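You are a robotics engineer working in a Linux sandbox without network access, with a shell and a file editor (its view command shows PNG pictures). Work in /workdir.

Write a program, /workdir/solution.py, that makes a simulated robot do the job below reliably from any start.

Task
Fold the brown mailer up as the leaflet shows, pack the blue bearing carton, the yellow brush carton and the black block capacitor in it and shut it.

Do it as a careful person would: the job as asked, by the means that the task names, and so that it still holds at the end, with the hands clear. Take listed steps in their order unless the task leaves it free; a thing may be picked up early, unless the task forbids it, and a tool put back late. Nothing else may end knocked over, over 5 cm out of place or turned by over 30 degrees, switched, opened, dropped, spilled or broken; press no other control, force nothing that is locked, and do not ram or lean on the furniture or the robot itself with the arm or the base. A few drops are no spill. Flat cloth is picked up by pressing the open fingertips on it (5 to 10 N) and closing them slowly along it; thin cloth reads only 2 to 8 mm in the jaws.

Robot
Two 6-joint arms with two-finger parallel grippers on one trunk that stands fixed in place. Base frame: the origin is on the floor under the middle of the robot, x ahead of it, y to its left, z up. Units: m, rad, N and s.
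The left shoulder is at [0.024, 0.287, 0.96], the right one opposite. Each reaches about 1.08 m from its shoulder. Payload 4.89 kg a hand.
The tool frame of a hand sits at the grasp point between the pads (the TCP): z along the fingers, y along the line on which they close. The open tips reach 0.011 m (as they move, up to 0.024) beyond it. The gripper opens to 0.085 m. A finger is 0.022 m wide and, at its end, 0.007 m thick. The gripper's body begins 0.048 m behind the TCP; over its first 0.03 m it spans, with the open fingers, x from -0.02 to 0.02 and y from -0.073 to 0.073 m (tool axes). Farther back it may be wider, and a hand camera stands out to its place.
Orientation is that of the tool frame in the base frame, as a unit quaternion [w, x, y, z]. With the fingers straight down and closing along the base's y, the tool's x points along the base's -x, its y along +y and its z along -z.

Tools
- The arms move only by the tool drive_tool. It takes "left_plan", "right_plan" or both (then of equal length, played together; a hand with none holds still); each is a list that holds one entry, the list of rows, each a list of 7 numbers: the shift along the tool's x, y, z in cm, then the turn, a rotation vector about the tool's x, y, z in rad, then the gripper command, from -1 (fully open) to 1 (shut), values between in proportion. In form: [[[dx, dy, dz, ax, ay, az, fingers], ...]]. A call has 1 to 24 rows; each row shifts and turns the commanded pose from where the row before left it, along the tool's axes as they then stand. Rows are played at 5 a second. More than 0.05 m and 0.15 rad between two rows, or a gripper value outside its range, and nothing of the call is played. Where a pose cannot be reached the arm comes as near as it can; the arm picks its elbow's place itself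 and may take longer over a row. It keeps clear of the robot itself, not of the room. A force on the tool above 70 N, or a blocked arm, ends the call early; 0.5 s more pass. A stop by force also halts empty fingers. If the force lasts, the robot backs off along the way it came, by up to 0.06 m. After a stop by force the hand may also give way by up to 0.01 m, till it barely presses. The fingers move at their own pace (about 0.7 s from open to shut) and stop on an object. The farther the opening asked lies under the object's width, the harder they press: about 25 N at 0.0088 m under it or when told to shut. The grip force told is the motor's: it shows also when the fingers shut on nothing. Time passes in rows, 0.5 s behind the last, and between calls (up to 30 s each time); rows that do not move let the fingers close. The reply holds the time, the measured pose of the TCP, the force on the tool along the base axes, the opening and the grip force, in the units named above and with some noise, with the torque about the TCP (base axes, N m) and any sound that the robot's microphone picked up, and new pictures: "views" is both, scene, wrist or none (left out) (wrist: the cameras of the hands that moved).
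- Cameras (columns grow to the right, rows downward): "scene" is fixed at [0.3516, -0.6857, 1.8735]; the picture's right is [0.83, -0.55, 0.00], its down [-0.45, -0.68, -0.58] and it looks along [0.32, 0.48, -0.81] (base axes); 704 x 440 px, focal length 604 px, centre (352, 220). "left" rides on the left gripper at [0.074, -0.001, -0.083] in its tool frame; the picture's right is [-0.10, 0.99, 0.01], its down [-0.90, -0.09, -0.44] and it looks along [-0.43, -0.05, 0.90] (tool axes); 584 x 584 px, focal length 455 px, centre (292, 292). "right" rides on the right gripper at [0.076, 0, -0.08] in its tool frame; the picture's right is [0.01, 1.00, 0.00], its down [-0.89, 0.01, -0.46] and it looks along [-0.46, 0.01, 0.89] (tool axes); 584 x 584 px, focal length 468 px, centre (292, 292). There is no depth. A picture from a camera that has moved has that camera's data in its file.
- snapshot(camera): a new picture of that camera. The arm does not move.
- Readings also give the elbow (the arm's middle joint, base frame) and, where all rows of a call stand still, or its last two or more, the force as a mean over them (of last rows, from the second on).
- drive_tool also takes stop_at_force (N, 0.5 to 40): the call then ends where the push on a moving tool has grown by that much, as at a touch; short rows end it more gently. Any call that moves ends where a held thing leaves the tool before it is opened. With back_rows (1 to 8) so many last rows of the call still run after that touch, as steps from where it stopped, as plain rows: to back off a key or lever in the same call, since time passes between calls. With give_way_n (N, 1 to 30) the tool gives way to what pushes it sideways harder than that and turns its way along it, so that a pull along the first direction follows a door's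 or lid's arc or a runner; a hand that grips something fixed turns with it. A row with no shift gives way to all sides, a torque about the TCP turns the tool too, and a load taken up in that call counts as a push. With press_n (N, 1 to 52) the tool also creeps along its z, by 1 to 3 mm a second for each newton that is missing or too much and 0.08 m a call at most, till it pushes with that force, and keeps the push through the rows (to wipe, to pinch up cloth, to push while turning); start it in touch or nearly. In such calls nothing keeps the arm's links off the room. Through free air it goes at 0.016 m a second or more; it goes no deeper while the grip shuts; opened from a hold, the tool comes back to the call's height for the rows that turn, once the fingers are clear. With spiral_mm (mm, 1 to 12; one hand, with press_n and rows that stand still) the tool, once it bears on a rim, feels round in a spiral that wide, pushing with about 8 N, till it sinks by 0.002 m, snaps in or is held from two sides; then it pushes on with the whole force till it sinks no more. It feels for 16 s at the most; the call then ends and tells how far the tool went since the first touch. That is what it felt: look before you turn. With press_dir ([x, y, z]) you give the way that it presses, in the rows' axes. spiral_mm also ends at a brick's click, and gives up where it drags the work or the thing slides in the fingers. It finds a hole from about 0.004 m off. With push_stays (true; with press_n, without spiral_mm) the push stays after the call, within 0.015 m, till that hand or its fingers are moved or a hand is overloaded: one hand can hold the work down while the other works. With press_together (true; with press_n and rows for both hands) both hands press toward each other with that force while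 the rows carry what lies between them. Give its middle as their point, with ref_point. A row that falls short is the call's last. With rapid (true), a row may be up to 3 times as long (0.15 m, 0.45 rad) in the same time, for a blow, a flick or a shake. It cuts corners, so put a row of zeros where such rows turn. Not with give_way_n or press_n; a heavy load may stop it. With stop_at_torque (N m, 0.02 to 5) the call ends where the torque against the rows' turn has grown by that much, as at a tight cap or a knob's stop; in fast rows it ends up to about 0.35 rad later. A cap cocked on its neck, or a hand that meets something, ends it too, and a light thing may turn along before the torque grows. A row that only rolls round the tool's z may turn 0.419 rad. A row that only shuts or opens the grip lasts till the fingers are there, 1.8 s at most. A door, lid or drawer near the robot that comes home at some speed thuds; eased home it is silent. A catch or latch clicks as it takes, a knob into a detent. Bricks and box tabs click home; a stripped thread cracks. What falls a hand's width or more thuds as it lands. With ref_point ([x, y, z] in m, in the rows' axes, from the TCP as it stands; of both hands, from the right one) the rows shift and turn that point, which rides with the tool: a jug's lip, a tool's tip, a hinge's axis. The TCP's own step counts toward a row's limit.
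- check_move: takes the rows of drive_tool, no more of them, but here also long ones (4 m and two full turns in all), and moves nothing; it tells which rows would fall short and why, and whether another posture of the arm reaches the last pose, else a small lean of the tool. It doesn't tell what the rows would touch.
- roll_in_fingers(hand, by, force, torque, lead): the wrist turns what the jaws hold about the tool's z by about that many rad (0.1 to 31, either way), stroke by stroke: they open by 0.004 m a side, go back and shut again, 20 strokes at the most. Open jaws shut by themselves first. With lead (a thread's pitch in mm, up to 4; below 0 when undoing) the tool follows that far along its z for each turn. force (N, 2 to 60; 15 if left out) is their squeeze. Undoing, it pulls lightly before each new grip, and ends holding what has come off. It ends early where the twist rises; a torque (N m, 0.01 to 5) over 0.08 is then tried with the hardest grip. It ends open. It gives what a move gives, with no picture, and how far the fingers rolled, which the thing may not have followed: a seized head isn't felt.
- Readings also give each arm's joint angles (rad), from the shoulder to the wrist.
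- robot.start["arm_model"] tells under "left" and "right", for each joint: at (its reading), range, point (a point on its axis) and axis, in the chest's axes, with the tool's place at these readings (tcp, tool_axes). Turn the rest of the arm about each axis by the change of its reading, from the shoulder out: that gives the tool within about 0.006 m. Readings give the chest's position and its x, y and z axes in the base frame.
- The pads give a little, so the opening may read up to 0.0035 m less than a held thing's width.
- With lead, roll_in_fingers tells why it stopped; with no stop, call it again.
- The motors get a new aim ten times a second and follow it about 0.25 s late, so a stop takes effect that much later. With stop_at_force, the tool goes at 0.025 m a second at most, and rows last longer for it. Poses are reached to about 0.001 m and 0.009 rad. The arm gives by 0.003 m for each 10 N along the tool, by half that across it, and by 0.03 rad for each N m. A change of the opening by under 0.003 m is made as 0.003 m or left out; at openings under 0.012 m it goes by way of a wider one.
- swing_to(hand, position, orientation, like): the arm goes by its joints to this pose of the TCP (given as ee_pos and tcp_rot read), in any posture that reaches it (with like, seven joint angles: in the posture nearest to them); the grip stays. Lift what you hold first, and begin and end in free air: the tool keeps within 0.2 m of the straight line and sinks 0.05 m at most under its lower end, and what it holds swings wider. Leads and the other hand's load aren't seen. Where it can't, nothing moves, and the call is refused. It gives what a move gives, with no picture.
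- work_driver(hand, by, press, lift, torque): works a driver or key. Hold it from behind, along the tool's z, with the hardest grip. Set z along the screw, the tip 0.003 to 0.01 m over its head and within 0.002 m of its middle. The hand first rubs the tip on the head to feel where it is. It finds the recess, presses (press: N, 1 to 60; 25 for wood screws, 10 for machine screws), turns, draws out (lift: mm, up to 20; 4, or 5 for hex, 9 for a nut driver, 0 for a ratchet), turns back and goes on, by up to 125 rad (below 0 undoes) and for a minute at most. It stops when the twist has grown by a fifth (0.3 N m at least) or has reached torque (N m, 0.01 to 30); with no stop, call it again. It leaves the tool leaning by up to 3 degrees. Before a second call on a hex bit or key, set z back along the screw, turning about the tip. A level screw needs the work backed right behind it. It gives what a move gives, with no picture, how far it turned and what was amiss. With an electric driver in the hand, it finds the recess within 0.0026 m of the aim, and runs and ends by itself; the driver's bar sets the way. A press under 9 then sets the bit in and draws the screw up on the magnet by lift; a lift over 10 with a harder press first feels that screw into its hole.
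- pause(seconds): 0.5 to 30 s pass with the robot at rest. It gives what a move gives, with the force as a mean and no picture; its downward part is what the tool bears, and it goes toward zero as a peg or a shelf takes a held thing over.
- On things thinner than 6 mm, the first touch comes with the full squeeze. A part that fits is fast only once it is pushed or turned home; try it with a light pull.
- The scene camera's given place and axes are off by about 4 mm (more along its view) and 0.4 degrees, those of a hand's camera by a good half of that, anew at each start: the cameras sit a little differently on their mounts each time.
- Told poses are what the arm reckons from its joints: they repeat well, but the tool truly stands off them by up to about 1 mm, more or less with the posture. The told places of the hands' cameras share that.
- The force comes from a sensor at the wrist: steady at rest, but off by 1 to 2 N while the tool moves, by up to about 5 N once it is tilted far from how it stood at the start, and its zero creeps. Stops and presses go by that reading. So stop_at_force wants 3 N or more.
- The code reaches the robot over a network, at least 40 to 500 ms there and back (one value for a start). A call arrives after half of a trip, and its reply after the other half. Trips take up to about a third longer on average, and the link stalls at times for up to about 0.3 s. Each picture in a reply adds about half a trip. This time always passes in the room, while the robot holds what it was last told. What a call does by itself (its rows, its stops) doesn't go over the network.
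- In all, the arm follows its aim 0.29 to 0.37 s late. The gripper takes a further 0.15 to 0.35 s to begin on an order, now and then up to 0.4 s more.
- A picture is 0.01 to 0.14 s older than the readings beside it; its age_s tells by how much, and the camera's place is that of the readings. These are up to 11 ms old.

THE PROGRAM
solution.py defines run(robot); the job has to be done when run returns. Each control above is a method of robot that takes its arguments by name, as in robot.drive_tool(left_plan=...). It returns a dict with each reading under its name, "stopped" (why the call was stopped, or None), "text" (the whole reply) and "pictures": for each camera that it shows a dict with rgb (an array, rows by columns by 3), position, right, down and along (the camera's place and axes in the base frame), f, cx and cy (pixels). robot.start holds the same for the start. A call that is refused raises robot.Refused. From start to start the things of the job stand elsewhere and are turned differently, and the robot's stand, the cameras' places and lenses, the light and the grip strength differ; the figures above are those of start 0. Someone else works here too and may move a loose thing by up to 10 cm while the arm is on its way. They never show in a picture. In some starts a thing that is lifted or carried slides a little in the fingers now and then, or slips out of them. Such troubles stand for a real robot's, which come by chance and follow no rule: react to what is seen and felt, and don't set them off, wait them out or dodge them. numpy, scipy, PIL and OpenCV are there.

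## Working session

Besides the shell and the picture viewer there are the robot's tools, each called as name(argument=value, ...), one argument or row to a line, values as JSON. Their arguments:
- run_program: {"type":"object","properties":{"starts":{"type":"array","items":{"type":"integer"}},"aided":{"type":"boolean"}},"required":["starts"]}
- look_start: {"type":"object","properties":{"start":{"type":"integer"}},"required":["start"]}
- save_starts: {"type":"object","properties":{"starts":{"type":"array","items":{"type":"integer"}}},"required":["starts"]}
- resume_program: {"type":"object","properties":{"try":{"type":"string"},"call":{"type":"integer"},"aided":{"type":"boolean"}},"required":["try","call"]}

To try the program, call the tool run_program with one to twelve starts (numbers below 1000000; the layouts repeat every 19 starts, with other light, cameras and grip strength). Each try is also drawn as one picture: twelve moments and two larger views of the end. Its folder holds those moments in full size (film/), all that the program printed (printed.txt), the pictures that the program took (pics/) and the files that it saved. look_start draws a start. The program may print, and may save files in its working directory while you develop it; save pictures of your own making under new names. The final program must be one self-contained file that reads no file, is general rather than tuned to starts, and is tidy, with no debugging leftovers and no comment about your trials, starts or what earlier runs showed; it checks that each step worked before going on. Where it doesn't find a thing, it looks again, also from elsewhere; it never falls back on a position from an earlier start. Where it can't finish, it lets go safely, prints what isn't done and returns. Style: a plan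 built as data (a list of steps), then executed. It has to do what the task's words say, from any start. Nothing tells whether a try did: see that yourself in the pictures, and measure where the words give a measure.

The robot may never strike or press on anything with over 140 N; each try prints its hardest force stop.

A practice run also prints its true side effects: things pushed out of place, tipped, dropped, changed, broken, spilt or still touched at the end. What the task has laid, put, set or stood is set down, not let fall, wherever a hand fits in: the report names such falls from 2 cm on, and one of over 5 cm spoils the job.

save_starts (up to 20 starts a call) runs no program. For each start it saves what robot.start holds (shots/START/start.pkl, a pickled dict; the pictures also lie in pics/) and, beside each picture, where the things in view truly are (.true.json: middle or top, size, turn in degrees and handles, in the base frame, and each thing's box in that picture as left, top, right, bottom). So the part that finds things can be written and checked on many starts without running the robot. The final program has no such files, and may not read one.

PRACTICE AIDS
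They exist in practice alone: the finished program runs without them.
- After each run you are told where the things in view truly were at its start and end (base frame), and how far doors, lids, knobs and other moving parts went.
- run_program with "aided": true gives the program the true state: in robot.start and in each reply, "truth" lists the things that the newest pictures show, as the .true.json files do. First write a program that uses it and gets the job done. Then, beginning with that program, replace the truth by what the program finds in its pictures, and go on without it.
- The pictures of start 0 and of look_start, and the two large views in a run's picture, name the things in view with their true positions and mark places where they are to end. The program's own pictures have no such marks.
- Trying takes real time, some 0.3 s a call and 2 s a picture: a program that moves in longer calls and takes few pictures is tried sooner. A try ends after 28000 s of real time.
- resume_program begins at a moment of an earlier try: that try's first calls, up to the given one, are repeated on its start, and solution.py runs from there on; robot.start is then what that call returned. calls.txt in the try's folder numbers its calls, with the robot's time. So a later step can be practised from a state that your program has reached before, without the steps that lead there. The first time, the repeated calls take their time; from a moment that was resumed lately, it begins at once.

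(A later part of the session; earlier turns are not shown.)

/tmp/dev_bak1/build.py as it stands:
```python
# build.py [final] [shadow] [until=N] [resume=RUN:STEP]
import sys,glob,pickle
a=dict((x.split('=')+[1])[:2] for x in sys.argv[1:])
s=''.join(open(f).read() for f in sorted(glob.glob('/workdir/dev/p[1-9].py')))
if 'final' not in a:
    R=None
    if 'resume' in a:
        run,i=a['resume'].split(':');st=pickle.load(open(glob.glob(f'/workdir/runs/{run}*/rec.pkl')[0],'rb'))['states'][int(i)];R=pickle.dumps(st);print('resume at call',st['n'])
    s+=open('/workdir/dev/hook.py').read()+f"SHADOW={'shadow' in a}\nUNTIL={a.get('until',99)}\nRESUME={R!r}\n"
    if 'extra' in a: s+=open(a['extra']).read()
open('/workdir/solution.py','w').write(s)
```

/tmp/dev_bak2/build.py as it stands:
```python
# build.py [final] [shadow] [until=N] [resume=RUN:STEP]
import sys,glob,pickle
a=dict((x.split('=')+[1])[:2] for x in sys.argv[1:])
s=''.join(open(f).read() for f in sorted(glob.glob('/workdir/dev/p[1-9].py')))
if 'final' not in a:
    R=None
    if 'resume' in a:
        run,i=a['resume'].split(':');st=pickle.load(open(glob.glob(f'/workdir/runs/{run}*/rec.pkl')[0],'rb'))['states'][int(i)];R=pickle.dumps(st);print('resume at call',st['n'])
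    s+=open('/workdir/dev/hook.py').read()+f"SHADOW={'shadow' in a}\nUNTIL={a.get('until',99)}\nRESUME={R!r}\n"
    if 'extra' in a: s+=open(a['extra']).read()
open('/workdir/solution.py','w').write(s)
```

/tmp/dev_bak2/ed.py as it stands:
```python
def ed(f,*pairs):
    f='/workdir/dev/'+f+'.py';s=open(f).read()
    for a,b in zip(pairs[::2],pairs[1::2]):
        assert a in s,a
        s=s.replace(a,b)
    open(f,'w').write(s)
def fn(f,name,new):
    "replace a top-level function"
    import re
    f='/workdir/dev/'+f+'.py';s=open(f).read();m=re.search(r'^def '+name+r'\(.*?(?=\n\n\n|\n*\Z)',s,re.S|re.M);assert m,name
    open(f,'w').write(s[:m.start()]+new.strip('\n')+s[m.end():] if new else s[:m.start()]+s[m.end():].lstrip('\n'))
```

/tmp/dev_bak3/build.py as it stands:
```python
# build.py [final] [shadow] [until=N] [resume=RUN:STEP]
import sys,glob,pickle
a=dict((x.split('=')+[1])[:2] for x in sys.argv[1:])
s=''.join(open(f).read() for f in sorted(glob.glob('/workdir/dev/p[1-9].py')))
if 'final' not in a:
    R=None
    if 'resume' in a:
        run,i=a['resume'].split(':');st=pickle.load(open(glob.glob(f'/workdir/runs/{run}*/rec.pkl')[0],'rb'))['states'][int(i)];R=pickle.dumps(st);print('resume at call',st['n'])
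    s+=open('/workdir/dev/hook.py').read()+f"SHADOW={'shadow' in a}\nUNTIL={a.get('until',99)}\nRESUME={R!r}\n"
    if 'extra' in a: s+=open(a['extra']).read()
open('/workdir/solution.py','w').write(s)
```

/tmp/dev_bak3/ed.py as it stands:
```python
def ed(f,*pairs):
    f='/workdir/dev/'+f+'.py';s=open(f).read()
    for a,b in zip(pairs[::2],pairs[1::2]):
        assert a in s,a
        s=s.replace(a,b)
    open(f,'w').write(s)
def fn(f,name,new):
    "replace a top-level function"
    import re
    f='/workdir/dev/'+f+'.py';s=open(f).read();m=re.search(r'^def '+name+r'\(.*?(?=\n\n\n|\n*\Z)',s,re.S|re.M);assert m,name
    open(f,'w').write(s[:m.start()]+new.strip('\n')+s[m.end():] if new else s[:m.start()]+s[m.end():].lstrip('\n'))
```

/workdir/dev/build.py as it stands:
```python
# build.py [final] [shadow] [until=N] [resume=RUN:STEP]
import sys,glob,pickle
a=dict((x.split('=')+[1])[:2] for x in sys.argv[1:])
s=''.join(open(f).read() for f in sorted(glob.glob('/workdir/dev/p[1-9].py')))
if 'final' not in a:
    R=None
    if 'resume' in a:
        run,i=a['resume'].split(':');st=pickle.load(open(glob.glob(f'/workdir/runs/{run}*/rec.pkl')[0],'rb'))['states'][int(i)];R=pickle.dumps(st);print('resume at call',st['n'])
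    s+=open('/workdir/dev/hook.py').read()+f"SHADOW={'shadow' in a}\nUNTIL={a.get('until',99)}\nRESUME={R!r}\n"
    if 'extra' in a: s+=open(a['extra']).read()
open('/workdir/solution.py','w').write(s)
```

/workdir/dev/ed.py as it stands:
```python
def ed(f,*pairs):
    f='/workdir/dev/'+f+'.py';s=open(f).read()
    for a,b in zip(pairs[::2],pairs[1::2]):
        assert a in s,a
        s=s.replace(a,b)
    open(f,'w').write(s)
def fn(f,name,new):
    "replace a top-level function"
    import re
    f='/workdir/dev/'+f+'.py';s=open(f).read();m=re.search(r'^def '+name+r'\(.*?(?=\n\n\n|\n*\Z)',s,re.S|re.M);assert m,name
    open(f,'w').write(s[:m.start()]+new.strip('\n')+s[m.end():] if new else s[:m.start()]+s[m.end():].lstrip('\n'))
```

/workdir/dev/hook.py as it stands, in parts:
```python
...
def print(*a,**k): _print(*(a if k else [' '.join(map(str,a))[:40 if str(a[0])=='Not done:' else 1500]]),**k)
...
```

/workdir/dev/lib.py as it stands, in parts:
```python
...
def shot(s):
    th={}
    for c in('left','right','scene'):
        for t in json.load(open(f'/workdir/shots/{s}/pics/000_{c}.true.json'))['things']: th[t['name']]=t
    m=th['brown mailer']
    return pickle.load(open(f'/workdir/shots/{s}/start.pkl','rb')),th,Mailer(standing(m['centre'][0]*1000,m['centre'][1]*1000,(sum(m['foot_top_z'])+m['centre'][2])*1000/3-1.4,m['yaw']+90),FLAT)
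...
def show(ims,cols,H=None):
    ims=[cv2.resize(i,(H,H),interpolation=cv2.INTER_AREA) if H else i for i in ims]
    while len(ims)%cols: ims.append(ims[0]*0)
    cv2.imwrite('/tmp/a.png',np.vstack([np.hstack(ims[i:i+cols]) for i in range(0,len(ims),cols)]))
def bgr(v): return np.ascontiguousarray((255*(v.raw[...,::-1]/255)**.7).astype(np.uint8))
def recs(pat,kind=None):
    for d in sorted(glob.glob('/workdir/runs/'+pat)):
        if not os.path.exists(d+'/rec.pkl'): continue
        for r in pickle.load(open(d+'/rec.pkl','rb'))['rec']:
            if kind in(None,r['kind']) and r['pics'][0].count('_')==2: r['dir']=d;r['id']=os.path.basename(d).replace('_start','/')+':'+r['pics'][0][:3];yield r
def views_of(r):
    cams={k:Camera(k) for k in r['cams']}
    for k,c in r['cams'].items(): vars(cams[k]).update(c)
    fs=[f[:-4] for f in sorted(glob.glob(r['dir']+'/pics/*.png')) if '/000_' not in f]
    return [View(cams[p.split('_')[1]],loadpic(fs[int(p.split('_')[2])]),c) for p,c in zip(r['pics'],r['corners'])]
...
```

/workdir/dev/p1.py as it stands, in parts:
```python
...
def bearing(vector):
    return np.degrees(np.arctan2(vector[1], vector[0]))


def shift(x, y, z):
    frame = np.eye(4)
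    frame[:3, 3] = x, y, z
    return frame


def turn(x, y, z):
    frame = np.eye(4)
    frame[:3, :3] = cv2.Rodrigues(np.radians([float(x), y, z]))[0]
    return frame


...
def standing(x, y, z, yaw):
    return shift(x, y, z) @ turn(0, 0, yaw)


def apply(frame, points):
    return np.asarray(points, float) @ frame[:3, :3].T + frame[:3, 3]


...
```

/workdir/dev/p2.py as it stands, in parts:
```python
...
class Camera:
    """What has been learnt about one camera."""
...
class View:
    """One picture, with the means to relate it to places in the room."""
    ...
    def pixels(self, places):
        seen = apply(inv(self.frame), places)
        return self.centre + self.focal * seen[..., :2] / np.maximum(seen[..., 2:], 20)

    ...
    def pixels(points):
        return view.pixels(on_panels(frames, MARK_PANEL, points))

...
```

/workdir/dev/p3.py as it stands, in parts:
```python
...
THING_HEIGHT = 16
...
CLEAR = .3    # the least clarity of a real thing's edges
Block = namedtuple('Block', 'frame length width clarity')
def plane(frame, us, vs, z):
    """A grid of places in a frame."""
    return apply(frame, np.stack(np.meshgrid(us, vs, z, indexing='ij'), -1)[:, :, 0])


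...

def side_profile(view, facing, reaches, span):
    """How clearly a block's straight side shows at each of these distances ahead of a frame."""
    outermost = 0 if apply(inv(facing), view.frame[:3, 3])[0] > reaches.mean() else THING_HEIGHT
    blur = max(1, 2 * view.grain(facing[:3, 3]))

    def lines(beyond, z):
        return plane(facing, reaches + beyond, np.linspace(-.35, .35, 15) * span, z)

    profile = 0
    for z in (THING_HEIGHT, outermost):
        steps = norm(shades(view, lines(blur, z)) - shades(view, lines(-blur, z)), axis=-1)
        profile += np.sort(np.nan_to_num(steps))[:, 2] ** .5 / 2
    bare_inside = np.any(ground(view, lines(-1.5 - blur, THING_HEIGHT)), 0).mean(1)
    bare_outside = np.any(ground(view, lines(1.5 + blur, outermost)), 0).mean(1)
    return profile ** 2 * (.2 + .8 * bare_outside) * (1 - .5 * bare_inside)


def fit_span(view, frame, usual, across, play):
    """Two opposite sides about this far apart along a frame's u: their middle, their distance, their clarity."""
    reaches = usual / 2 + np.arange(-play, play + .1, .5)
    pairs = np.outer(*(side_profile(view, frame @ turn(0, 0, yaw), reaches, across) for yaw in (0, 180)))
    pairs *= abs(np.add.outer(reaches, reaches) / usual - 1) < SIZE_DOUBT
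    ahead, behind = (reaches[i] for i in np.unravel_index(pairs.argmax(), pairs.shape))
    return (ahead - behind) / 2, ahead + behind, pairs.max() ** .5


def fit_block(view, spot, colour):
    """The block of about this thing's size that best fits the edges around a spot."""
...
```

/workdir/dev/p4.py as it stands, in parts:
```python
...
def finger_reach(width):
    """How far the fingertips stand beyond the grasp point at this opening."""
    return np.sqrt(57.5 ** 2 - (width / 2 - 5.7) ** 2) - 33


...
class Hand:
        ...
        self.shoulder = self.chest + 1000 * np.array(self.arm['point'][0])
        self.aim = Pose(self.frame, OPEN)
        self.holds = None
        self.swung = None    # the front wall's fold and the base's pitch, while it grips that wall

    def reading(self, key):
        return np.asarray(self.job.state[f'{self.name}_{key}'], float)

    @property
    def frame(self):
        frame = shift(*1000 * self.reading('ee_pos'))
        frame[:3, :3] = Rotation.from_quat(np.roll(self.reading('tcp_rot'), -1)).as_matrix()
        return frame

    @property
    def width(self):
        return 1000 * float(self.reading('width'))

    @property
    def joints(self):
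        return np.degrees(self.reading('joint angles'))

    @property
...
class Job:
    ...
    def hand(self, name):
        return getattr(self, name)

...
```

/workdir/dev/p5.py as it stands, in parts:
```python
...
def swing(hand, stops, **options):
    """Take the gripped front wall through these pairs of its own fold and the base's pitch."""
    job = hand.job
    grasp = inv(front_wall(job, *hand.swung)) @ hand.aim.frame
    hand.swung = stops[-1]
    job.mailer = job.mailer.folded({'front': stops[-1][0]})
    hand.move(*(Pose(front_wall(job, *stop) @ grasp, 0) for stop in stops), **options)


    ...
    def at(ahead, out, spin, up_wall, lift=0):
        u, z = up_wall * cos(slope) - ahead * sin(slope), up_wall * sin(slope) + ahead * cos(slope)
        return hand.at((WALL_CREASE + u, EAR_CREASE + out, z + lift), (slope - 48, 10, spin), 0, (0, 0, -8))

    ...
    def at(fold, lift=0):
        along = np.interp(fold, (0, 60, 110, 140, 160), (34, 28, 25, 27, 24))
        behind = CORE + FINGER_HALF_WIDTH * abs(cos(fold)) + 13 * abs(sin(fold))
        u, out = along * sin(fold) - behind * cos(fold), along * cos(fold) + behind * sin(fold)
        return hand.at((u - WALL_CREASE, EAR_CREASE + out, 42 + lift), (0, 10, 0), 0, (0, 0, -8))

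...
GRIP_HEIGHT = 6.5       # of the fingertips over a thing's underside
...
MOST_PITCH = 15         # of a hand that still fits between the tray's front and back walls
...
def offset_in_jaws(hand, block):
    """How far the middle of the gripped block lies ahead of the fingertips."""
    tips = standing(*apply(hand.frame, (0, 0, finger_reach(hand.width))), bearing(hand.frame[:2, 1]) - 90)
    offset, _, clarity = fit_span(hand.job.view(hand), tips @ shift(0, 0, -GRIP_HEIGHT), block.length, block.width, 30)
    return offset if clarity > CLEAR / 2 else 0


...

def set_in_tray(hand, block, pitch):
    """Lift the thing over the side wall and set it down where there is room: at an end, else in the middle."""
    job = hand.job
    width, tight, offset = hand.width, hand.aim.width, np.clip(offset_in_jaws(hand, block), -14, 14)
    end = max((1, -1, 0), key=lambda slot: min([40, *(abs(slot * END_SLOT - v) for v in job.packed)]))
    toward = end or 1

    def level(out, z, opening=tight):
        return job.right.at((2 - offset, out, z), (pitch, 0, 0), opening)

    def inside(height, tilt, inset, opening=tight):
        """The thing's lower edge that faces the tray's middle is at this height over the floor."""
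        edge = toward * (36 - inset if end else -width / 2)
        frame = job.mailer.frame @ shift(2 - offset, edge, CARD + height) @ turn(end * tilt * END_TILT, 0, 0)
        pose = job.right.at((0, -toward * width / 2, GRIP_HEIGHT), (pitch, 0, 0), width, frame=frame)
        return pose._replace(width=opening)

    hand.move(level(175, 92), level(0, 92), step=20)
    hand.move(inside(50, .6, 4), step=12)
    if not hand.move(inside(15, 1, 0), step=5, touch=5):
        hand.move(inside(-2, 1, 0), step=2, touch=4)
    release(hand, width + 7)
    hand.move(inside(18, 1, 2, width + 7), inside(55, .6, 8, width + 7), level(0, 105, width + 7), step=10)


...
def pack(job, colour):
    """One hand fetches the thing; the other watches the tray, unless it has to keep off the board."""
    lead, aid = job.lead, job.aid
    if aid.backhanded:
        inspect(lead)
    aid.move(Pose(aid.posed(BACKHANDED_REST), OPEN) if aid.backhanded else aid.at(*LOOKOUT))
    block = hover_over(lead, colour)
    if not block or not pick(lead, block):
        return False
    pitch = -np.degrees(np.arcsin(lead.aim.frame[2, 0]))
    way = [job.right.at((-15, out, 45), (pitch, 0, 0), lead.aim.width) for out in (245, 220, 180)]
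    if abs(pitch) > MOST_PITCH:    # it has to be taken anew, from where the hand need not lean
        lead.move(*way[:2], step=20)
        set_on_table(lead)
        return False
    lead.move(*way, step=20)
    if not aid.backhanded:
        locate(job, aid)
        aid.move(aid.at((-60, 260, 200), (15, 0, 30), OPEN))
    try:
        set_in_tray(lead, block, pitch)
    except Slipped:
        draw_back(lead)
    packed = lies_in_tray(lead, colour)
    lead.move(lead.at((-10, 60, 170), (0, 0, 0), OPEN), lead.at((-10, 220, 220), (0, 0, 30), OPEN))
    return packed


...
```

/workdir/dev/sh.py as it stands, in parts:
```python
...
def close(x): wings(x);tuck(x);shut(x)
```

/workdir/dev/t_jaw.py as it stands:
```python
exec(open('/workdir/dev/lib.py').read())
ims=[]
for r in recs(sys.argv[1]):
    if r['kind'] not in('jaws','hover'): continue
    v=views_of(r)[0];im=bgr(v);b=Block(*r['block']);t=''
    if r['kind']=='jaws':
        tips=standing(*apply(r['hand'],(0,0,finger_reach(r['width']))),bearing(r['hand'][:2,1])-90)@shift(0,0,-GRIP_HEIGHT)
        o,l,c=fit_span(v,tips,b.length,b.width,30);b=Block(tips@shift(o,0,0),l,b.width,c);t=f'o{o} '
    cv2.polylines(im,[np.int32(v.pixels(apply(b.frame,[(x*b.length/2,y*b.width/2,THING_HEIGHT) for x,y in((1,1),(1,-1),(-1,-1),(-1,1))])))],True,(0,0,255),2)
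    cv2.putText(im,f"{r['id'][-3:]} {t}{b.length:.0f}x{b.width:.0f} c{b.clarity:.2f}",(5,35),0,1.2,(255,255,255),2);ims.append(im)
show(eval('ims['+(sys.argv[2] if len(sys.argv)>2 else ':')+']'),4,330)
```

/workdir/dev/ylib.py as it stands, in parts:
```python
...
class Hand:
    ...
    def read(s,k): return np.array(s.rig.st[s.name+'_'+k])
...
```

View /tmp/a.png

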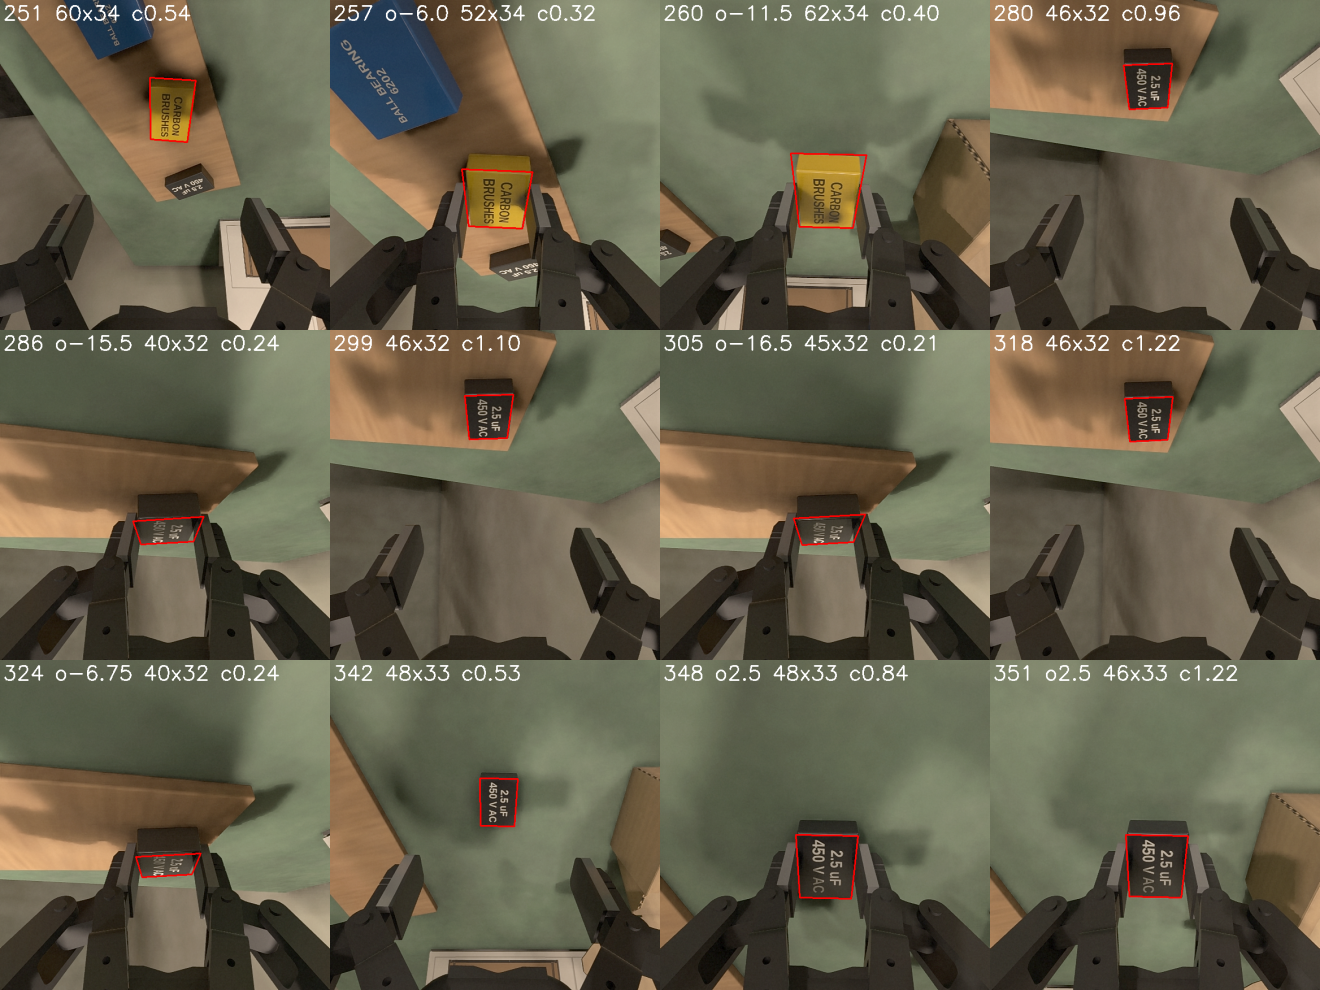

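```bash
cd /workdir && cat > dev/t_jaw2.py <<'EOF'
exec(open('/workdir/dev/lib.py').read())
import inspect as I_
src=open('/workdir/dev/p3.py').read();sp=src[src.index('def side_profile'):src.index('def fit_span')]
V=[sp,sp.replace('lines(-1.5 - blur, THING_HEIGHT)','lines(-1.5 - blur, outermost)'),sp.replace('lines(-1.5 - blur, THING_HEIGHT)','lines(-1.5 - blur, (THING_HEIGHT + outermost) / 2)')]
R={}
for r in recs('0[5-7]*'):
    if r['kind'] not in('jaws','hover') or 'block' not in r or len(r['block'])!=4: continue
    if int(r['id'][:3])<51: continue
    try: v=views_of(r)[0]
    except Exception as e: continue
    b=Block(*r['block']);c=r['step'].split()[2];o=[]
    for s in V:
        exec(s)
        if r['kind']=='jaws':
            tips=standing(*apply(r['hand'],(0,0,finger_reach(r['width']))),bearing(r['hand'][:2,1])-90)@shift(0,0,-GRIP_HEIGHT)
            o.append(fit_span(v,tips,b.length,b.width,30))
        else:
            n=fit_block(v,b.frame,c);o.append(((inv(b.frame)@n.frame)[0,3],n.length,n.clarity))
    o=np.array(o);R.setdefault((r['kind'],c),[]).append(o)
    if np.ptp(o[:,1])>2: print(r['id'],r['kind'],c,o.round(2).tolist())
for k,o in R.items(): o=np.array(o);print(k,len(o),'len sd',o[:,:,1].std(0),'min clarity',o[:,:,2].min(0),'med',np.median(o[:,:,2],0))
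EOF
OMP_NUM_THREADS=1 python3 dev/t_jaw2.py 2>&1 | tail -40
```

```text
053/1995:211 hover black [[0.01, 44.0, 0.48], [-2.49, 49.0, 0.43], [0.01, 44.0, 0.48]]
053/2005:207 hover black [[-0.02, 45.5, 0.5], [-0.01, 46.0, 0.45], [1.49, 42.5, 0.47]]
053/2013:224 hover black [[-0.25, 49.0, 0.53], [-1.5, 46.5, 0.43], [-0.25, 49.0, 0.53]]
054/1995:209 hover black [[0.26, 44.0, 0.5], [-2.49, 49.0, 0.44], [0.25, 44.0, 0.51]]
054/1995:215 jaws black [[1.0, 43.0, 0.86], [-0.25, 45.5, 0.76], [1.0, 43.0, 0.8]]
064/4025:202 hover black [[0.0, 47.5, 0.42], [-0.75, 48.5, 0.36], [1.5, 44.5, 0.4]]
075/5016:211 hover black [[0.01, 46.5, 0.43], [1.51, 44.0, 0.38], [1.27, 44.0, 0.39]]
075/5016:238 hover blue [[0.0, 48.0, 0.84], [2.25, 43.5, 0.82], [0.0, 48.0, 0.84]]
075/5020:209 hover black [[-0.0, 43.5, 0.6], [-3.0, 49.5, 0.5], [0.25, 42.5, 0.57]]
075/5025:251 hover yellow [[-0.25, 60.5, 0.54], [-3.75, 53.5, 0.5], [-0.25, 60.5, 0.53]]
075/5025:260 jaws yellow [[-11.5, 62.5, 0.4], [-11.5, 62.5, 0.28], [-6.0, 51.5, 0.31]]
075/5026:209 hover black [[0.0, 45.5, 0.6], [-0.26, 46.0, 0.5], [1.5, 42.5, 0.58]]
('hover', 'yellow') 28 len sd [2.25 2.19 2.32] min clarity [0.48 0.5  0.51] med [0.64 0.65 0.65]
('jaws', 'yellow') 43 len sd [11.7  11.7  11.59] min clarity [0. 0. 0.] med [0.69 0.69 0.69]
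('hover', 'black') 35 len sd [2.07 2.07 2.31] min clarity [0.41 0.36 0.39] med [0.6  0.5  0.58]
('jaws', 'black') 47 len sd [11.89 11.89 11.87] min clarity [0. 0. 0.] med [0.79 0.6  0.63]
('hover', 'blue') 31 len sd [0.91 0.37 0.91] min clarity [0.71 0.65 0.71] med [0.82 0.82 0.82]
('jaws', 'blue') 42 len sd [9.08 9.08 9.08] min clarity [0. 0. 0.] med [0.59 0.59 0.59]
```

```bash
cd /workdir && cat > /tmp/e.py <<'EOF'
exec(open('/workdir/dev/ed.py').read())
ed('p4','''    @property
    def backhanded(self):''','''    @property
    def pitch(self):
        """How far the hand is aimed to lean about the line on which its fingers close."""
        return -np.degrees(np.arcsin(self.aim.frame[2, 0]))

    @property
    def backhanded(self):''')
ed('p5','''lies ahead of the fingertips."""''','''lies ahead of the fingertips; 0 where the view is too poor to tell."""''',
'return offset if clarity > CLEAR / 2 else 0','return offset if clarity > CLEAR / 2 and abs(hand.pitch) < MOST_PITCH else 0',
'''    pitch = -np.degrees(np.arcsin(lead.aim.frame[2, 0]))
    way = [job.right.at((-15, out, 45), (pitch, 0, 0)''','''    way = [job.right.at((-15, out, 45), (lead.pitch, 0, 0)''','if abs(pitch) > MOST','if abs(lead.pitch) > MOST','set_in_tray(lead, block, pitch)','set_in_tray(lead, block)','def set_in_tray(hand, block, pitch):','def set_in_tray(hand, block):',
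'''    job = hand.job
    width, tight, offset''','''    job, pitch = hand.job, hand.pitch
    width, tight, offset''')
EOF
python3 /tmp/e.py; cat > /tmp/l.py <<'EOF'
exec(open('/workdir/dev/lib.py').read())
ims=[]
for s in [0,1000,1,1001,5,1005,8,1008,13,1013,3011,3030]:
    st,th,m=shot(s);t=th['mailer leaflet'];v=View(Camera('scene'),st['pictures']['scene'],())
    F=standing(*np.array(t['centre'])*1000,t['yaw']+90)@turn(0,-55,0)
    P=v.pixels(plane(F,np.linspace(170,-170,300),np.linspace(220,-220,400),0)).astype(np.float32)
    ims.append(cv2.remap(bgr(v),P[...,0],P[...,1],cv2.INTER_CUBIC))
show(ims,4)
EOF
OMP_NUM_THREADS=1 python3 /tmp/l.py
```

```text
Traceback (most recent call last):
  File "/tmp/l.py", line 4, in <module>
    st,th,m=shot(s);t=th['mailer leaflet'];v=View(Camera('scene'),st['pictures']['scene'],())
                      ~~^^^^^^^^^^^^^^^^^^
KeyError: 'mailer leaflet'
```

View /tmp/a.png

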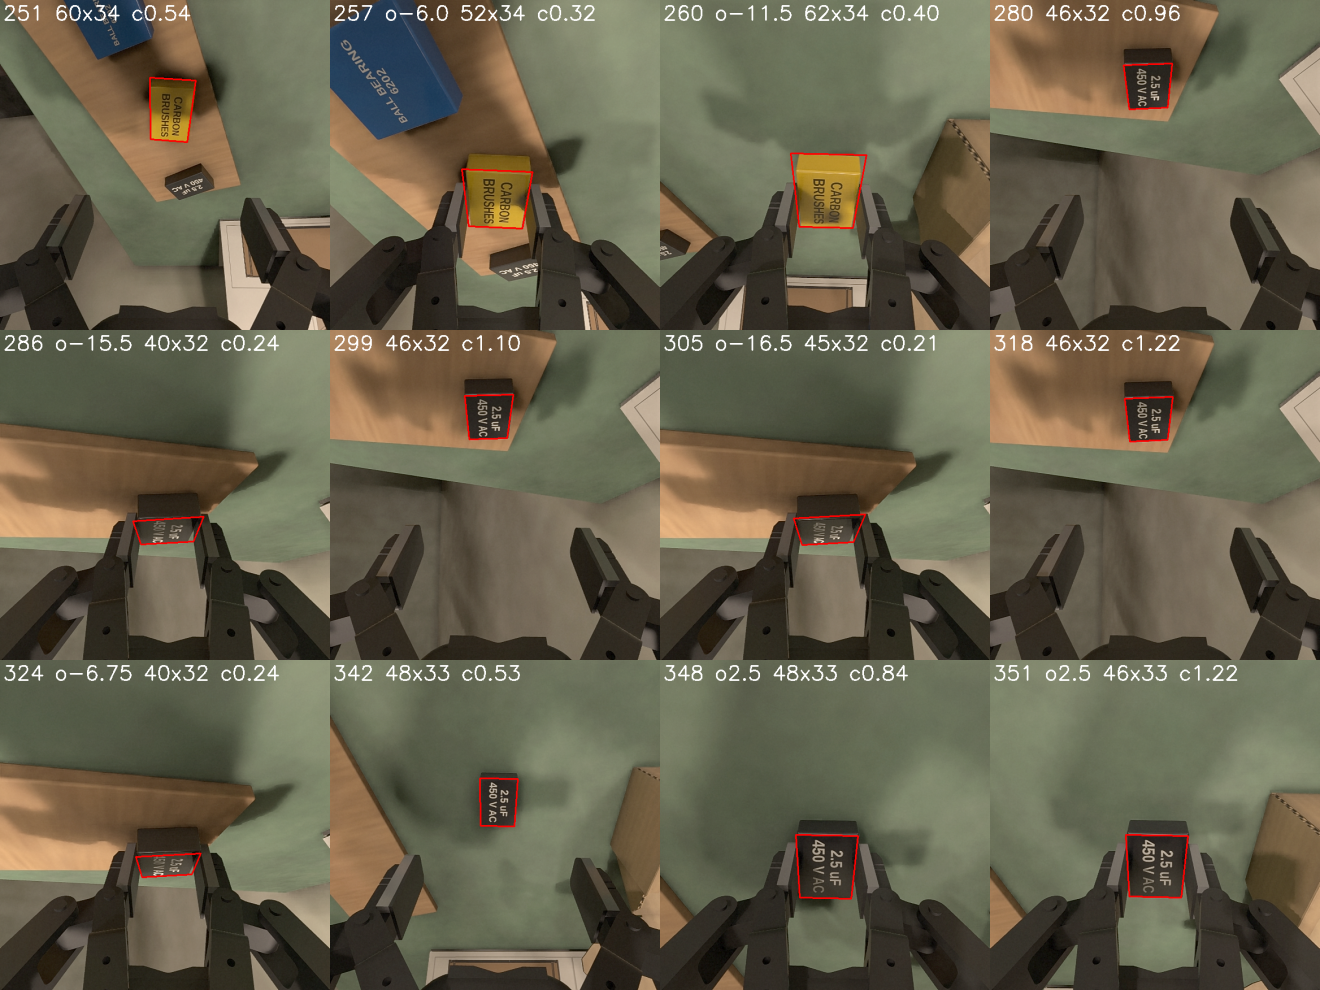

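```bash
cd /workdir && cat > /tmp/l.py <<'EOF'
exec(open('/workdir/dev/lib.py').read())
ims=[]
for s in range(19):
    c=[(k,*shot(k)) for k in(s,s+1000)];ts=[x[2]['mailer leaflet'] for x in c if 'mailer leaflet' in x[2]]
    if not ts: print('none',s);continue
    t=ts[0];best=[]
    for k,st,th,m in c:
        v=View(Camera('scene'),st['pictures']['scene'],())
        F=standing(*np.array(t['centre'])*1000,t['yaw']+90)@turn(0,-55,0)
        P=v.pixels(plane(F,np.linspace(150,-150,240),np.linspace(200,-200,320),0)).astype(np.float32)
        im=cv2.remap(bgr(v),P[...,0],P[...,1],cv2.INTER_CUBIC);cv2.putText(im,str(k),(230,20),0,.6,(0,0,255),2);best.append(im)
    ims.append(max(best,key=lambda i:(i.min(2)>110).sum()))
show(ims,5)
EOF
OMP_NUM_THREADS=1 python3 /tmp/l.py
```

```text
none 0
none 1
none 2
none 3
none 4
none 5
none 6
none 7
none 8
none 9
none 10
none 11
none 12
none 13
none 14
none 15
none 16
none 17
none 18Traceback (most recent call last):
  File "/tmp/l.py", line 13, in <module>
    show(ims,5)
    ~~~~^^^^^^^
  File "<string>", line 16, in show
    return _nx.concatenate(arrs, 0, dtype=dtype, casting=casting)
           ~~~~~~~~~~~~~~~^^^^^^^^^^^^^^^^^^^^^^^^^^^^^^^^^^^^^^^
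ValueError: need at least one array to concatenate
```

```bash
cd /workdir && cat > /tmp/l.py <<'EOF'
exec(open('/workdir/dev/lib.py').read())
ims=[]
for s in list(range(19))+[3011]:
    best=[]
    for k in(s,s+1000 if s<19 else 3030):
        st,th,m=shot(k)
        v=View(Camera('scene'),st['pictures']['scene'],())
        F=standing(m.frame[0,3]+385,m.frame[1,3]+10,m.frame[2,3]+131,0)@turn(0,-55,0)
        P=v.pixels(plane(F,np.linspace(170,-170,220),np.linspace(250,-250,320),0)).astype(np.float32)
        im=cv2.remap(bgr(v),P[...,0],P[...,1],cv2.INTER_CUBIC);cv2.putText(im,str(k),(250,20),0,.6,(0,0,255),2);best.append(im)
    ims.append(max(best,key=lambda i:(i.min(2)>110).sum()))
show(ims,5)
EOF
OMP_NUM_THREADS=1 python3 /tmp/l.py && echo ok
```

```text
ok
```

View /tmp/a.png

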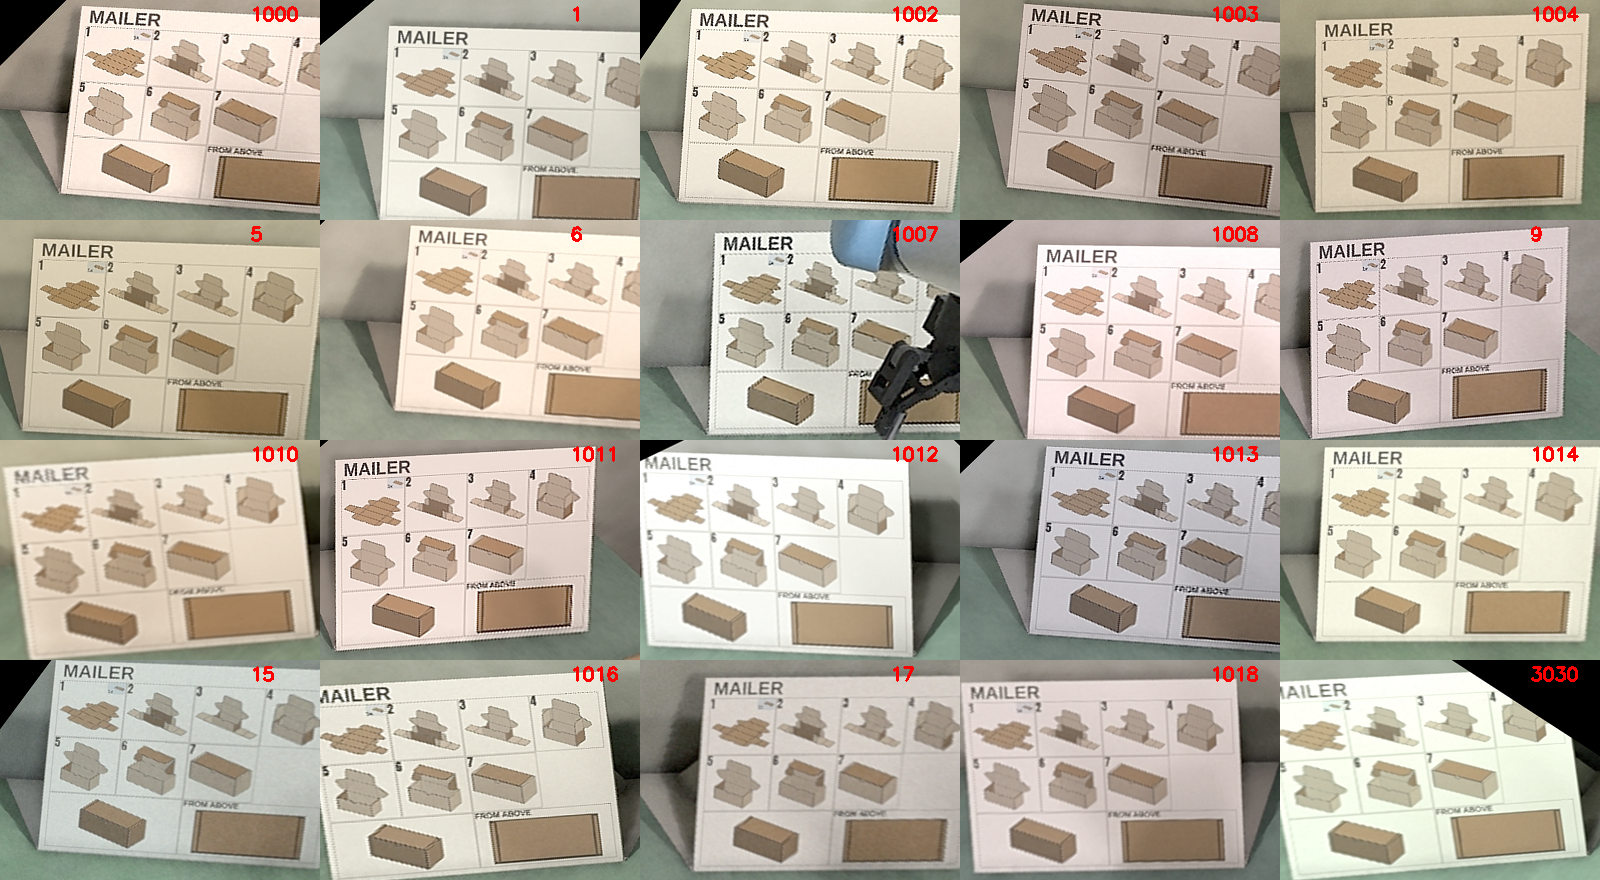

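```bash
cd /workdir; python3 dev/build.py; python3 -m pyflakes dev/final_075.py 2>&1 | head -3
```

```text
python3.13: No module named pyflakes
```

run_program(
  starts=[5017,5018,5021,5022,5023,5024,5027,5028,5029,5031,5033,5034],
)

```text
start 5017: the program ran to its end; ended at 706 s after 350 calls; force stops 0; side effects: none; picture: runs/076_start5017/film.png
truly, at the start (base frame, m): brown mailer middle [0.733, 0.089, 0.723], turned -91.0 degrees; blue bearing carton middle [0.685, -0.263, 0.739], turned 95.0 degrees; brown mailer inside top [0.737, 0.089, 0.725], turned -91.0 degrees; yellow brush carton middle [0.778, -0.247, 0.74], turned 127.0 degrees; black block capacitor middle [0.866, -0.223, 0.739], turned 167.0 degrees; brown mailer front wall middle [0.656, 0.09, 0.723], turned to -0.0 degrees (shut 90.0, open 0.0); brown mailer left front ear middle [0.66, 0.203, 0.723], turned to -0.0 degrees (shut 90.0, open 0.0); brown mailer right front ear middle [0.656, -0.023, 0.723], turned to -0.0 degrees (shut 90.0, open 0.0); brown mailer left outer wall middle [0.736, 0.223, 0.723], turned to -0.0 degrees (shut 90.0, open 0.0); brown mailer left wall top middle [0.736, 0.262, 0.723], turned to -0.0 degrees (shut 90.0, open 0.0); brown mailer left inner wall middle [0.737, 0.299, 0.723], turned to -0.0 degrees (shut 90.0, open 0.0); brown mailer right outer wall middle [0.731, -0.045, 0.723], turned to -0.0 degrees (shut 90.0, open 0.0); brown mailer back wall middle [0.81, 0.087, 0.723], turned to -0.0 degrees (shut 90.0, open 0.0); order board middle [0.794, -0.237, 0.727], turned -83.0 degrees; brown mailer left back ear middle [0.81, 0.2, 0.723], turned to 0.0 degrees (shut 90.0, open 0.0); brown mailer right wall top middle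 [0.73, -0.084, 0.723], turned to -0.0 degrees (shut 90.0, open 0.0)
truly, at the end (base frame, m): brown mailer middle [0.666, 0.0, 0.723], turned -92.0 degrees; brown mailer right wall top middle [0.663, -0.095, 0.794], turned to 94.3 degrees (shut 90.0, open 0.0); brown mailer left wall top middle [0.669, 0.096, 0.794], turned to 93.6 degrees (shut 90.0, open 0.0); brown mailer right lid wing middle [0.667, -0.087, 0.768], turned to 89.8 degrees (shut 90.0, open 0.0); brown mailer left lid wing middle [0.672, 0.088, 0.768], turned to 89.2 degrees (shut 90.0, open 0.0); brown mailer right outer wall middle [0.663, -0.098, 0.759], turned to 89.6 degrees (shut 90.0, open 0.0); brown mailer right front ear middle [0.639, -0.094, 0.757], turned to 89.3 degrees (shut 90.0, open 0.0); brown mailer right inner wall middle [0.664, -0.091, 0.759], turned to 85.1 degrees (shut 90.0, open 0.0); brown mailer left outer wall middle [0.669, 0.099, 0.759], turned to 89.6 degrees (shut 90.0, open 0.0); brown mailer left inner wall middle [0.669, 0.092, 0.759], turned to 85.8 degrees (shut 90.0, open 0.0); brown mailer lid middle [0.667, 0.0, 0.793], turned to 91.3 degrees (shut 90.0, open 0.0); brown mailer tuck flap middle [0.627, 0.002, 0.759], turned to 88.4 degrees (shut 90.0, open 0.0); brown mailer front wall middle [0.624, 0.002, 0.759], turned to 89.3 degrees (shut 90.0, open 0.0); brown mailer back wall middle [0.707, -0.001, 0.759], turned to 91.1 degrees (shut 90.0, open 0.0); order board middle [0.794, -0.237, 0.727], turned -83.0 degrees
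truly, parts that move: brown mailer front wall turns from 90 (shut) to 0 (open) degrees: -0 at the start, -0 to 115.4 on the way, 89.3 at the end; brown mailer left front ear turns from 90 (shut) to 0 (open) degrees: -0 at the start, -0 to 154.4 on the way, 89.3 at the end; brown mailer right front ear turns from 90 (shut) to 0 (open) degrees: -0 at the start, -0 to 156.1 on the way, 89.3 at the end; brown mailer left outer wall turns from 90 (shut) to 0 (open) degrees: -0 at the start, -0 to 90.3 on the way, 89.6 at the end; brown mailer left wall top turns from 90 (shut) to 0 (open) degrees: -0 at the start, -0 to 100.1 on the way, 93.6 at the end; brown mailer left inner wall turns from 90 (shut) to 0 (open) degrees: -0 at the start, -0 to 109.8 on the way, 85.8 at the end; brown mailer right outer wall turns from 90 (shut) to 0 (open) degrees: -0 at the start, -0.3 to 90.3 on the way, 89.6 at the end; brown mailer back wall turns from 90 (shut) to 0 (open) degrees: -0 at the start, -0 to 118.9 on the way, 91.1 at the end
The mailer is folded, packed and shut.

start 5018: the program ran to its end; ended at 786 s after 355 calls; force stops 0; side effects: none; picture: runs/076_start5018/film.png
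truly, at the start (base frame, m): brown mailer middle [0.754, 0.079, 0.734], turned -93.0 degrees; blue bearing carton middle [0.751, -0.232, 0.75], turned 27.0 degrees; brown mailer inside top [0.758, 0.079, 0.736], turned -93.0 degrees; yellow brush carton middle [0.865, -0.22, 0.75], turned -170.0 degrees; black block capacitor middle [0.938, -0.157, 0.75], turned 130.0 degrees; brown mailer left front ear middle [0.684, 0.196, 0.734], turned to -0.0 degrees (shut 90.0, open 0.0); brown mailer left outer wall middle [0.76, 0.213, 0.734], turned to -0.0 degrees (shut 90.0, open 0.0); brown mailer front wall middle [0.677, 0.083, 0.734], turned to -0.0 degrees (shut 90.0, open 0.0); brown mailer left wall top middle [0.763, 0.252, 0.734], turned to -0.0 degrees (shut 90.0, open 0.0); brown mailer left inner wall middle [0.764, 0.29, 0.734], turned to -0.0 degrees (shut 90.0, open 0.0); brown mailer left back ear middle [0.834, 0.188, 0.734], turned to 0.0 degrees (shut 90.0, open 0.0); brown mailer back wall middle [0.831, 0.075, 0.734], turned to -0.0 degrees (shut 90.0, open 0.0); brown mailer right front ear middle [0.673, -0.029, 0.734], turned to -0.0 degrees (shut 90.0, open 0.0); brown mailer left lid wing middle [0.91, 0.183, 0.734], turned to 0.0 degrees (shut 90.0, open 0.0); brown mailer right outer wall middle [0.747, -0.054, 0.734], turned to -0.0 degrees (shut 90.0, open 0.0); brown mailer right inner wall middle [0.743, -0.131, 0.734], turned to -0.0 degrees (shut 90.0, open 0.0)
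truly, at the end (base frame, m): brown mailer middle [0.687, 0.013, 0.734], turned -84.0 degrees; brown mailer left wall top middle [0.677, 0.108, 0.805], turned to 94.6 degrees (shut 90.0, open 0.0); brown mailer right wall top middle [0.696, -0.081, 0.805], turned to 94.4 degrees (shut 90.0, open 0.0); brown mailer left lid wing middle [0.681, 0.1, 0.779], turned to 90.3 degrees (shut 90.0, open 0.0); brown mailer right lid wing middle [0.699, -0.073, 0.779], turned to 89.3 degrees (shut 90.0, open 0.0); brown mailer left outer wall middle [0.677, 0.112, 0.77], turned to 89.6 degrees (shut 90.0, open 0.0); brown mailer right outer wall middle [0.697, -0.085, 0.77], turned to 89.6 degrees (shut 90.0, open 0.0); brown mailer left inner wall middle [0.678, 0.104, 0.77], turned to 84.8 degrees (shut 90.0, open 0.0); brown mailer left front ear middle [0.654, 0.106, 0.768], turned to 89.3 degrees (shut 90.0, open 0.0); brown mailer right inner wall middle [0.696, -0.077, 0.77], turned to 85.0 degrees (shut 90.0, open 0.0); brown mailer right front ear middle [0.672, -0.084, 0.768], turned to 89.3 degrees (shut 90.0, open 0.0); brown mailer lid middle [0.687, 0.013, 0.804], turned to 91.1 degrees (shut 90.0, open 0.0); brown mailer tuck flap middle [0.648, 0.01, 0.77], turned to 88.6 degrees (shut 90.0, open 0.0); brown mailer front wall middle [0.645, 0.009, 0.77], turned to 89.3 degrees (shut 90.0, open 0.0); brown mailer back wall middle [0.727, 0.018, 0.77], turned to 91.1 degrees (shut 90.0, open 0.0); order board middle [0.855, -0.201, 0.738], turned -71.0 degrees
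truly, parts that move: brown mailer left front ear turns from 90 (shut) to 0 (open) degrees: -0 at the start, -0 to 154.5 on the way, 89.3 at the end; brown mailer left outer wall turns from 90 (shut) to 0 (open) degrees: -0 at the start, -0.2 to 90.3 on the way, 89.6 at the end; brown mailer front wall turns from 90 (shut) to 0 (open) degrees: -0 at the start, -0 to 114.7 on the way, 89.3 at the end; brown mailer left wall top turns from 90 (shut) to 0 (open) degrees: -0 at the start, -0 to 100.2 on the way, 94.6 at the end; brown mailer left inner wall turns from 90 (shut) to 0 (open) degrees: -0 at the start, -0 to 99.4 on the way, 84.8 at the end; brown mailer left back ear turns from 90 (shut) to 0 (open) degrees: 0 at the start, 0 to 130.8 on the way, 89.3 at the end; brown mailer back wall turns from 90 (shut) to 0 (open) degrees: -0 at the start, -0 to 119.9 on the way, 91.1 at the end; brown mailer right front ear turns from 90 (shut) to 0 (open) degrees: -0 at the start, -0 to 157.5 on the way, 89.3 at the end
The mailer is folded, packed and shut.

start 5021: the program ran to its end; ended at 730 s after 350 calls; force stops 0; side effects: none; picture: runs/076_start5021/film.png
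truly, at the start (base frame, m): brown mailer middle [0.761, -0.007, 0.74], turned -95.0 degrees; blue bearing carton middle [0.851, -0.313, 0.755], turned -123.0 degrees; brown mailer inside top [0.765, -0.008, 0.741], turned -95.0 degrees; yellow brush carton middle [0.783, -0.314, 0.756], turned -109.0 degrees; black block capacitor middle [0.691, -0.335, 0.756], turned -151.0 degrees; brown mailer front wall middle [0.684, 0.0, 0.74], turned to -0.0 degrees (shut 90.0, open 0.0); brown mailer left front ear middle [0.696, 0.112, 0.74], turned to -0.0 degrees (shut 90.0, open 0.0); brown mailer left outer wall middle [0.773, 0.126, 0.74], turned to -0.0 degrees (shut 90.0, open 0.0); brown mailer left wall top middle [0.777, 0.165, 0.74], turned to -0.0 degrees (shut 90.0, open 0.0); brown mailer right front ear middle [0.675, -0.113, 0.74], turned to -0.0 degrees (shut 90.0, open 0.0); brown mailer left inner wall middle [0.78, 0.202, 0.74], turned to -0.0 degrees (shut 90.0, open 0.0); brown mailer left back ear middle [0.846, 0.098, 0.74], turned to 0.0 degrees (shut 90.0, open 0.0); brown mailer back wall middle [0.837, -0.015, 0.74], turned to -0.0 degrees (shut 90.0, open 0.0); brown mailer right outer wall middle [0.748, -0.141, 0.74], turned to -0.0 degrees (shut 90.0, open 0.0); brown mailer right wall top middle [0.744, -0.179, 0.74], turned to -0.0 degrees (shut 90.0, open 0.0); brown mailer right back ear middle [0.825, -0.127, 0.74], turned to 0.0 degrees (shut 90.0, open 0.0)
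truly, at the end (base frame, m): brown mailer middle [0.694, -0.071, 0.74], turned -92.0 degrees; brown mailer right wall top middle [0.69, -0.166, 0.811], turned to 90.9 degrees (shut 90.0, open 0.0); brown mailer left wall top middle [0.697, 0.025, 0.811], turned to 85.8 degrees (shut 90.0, open 0.0); brown mailer right lid wing middle [0.694, -0.158, 0.784], turned to 89.9 degrees (shut 90.0, open 0.0); brown mailer left lid wing middle [0.7, 0.017, 0.784], turned to 89.2 degrees (shut 90.0, open 0.0); brown mailer right outer wall middle [0.69, -0.169, 0.775], turned to 89.6 degrees (shut 90.0, open 0.0); brown mailer left outer wall middle [0.697, 0.028, 0.775], turned to 89.6 degrees (shut 90.0, open 0.0); brown mailer right inner wall middle [0.691, -0.162, 0.776], turned to 88.6 degrees (shut 90.0, open 0.0); brown mailer left inner wall middle [0.697, 0.021, 0.777], turned to 93.6 degrees (shut 90.0, open 0.0); brown mailer right front ear middle [0.666, -0.165, 0.773], turned to 89.3 degrees (shut 90.0, open 0.0); brown mailer left front ear middle [0.673, 0.025, 0.773], turned to 89.3 degrees (shut 90.0, open 0.0); brown mailer lid middle [0.694, -0.071, 0.809], turned to 91.1 degrees (shut 90.0, open 0.0); brown mailer tuck flap middle [0.655, -0.069, 0.775], turned to 88.5 degrees (shut 90.0, open 0.0); brown mailer front wall middle [0.652, -0.069, 0.775], turned to 89.3 degrees (shut 90.0, open 0.0); brown mailer back wall middle [0.734, -0.072, 0.775], turned to 91.1 degrees (shut 90.0, open 0.0); order board middle [0.765, -0.316, 0.743], turned 98.0 degrees
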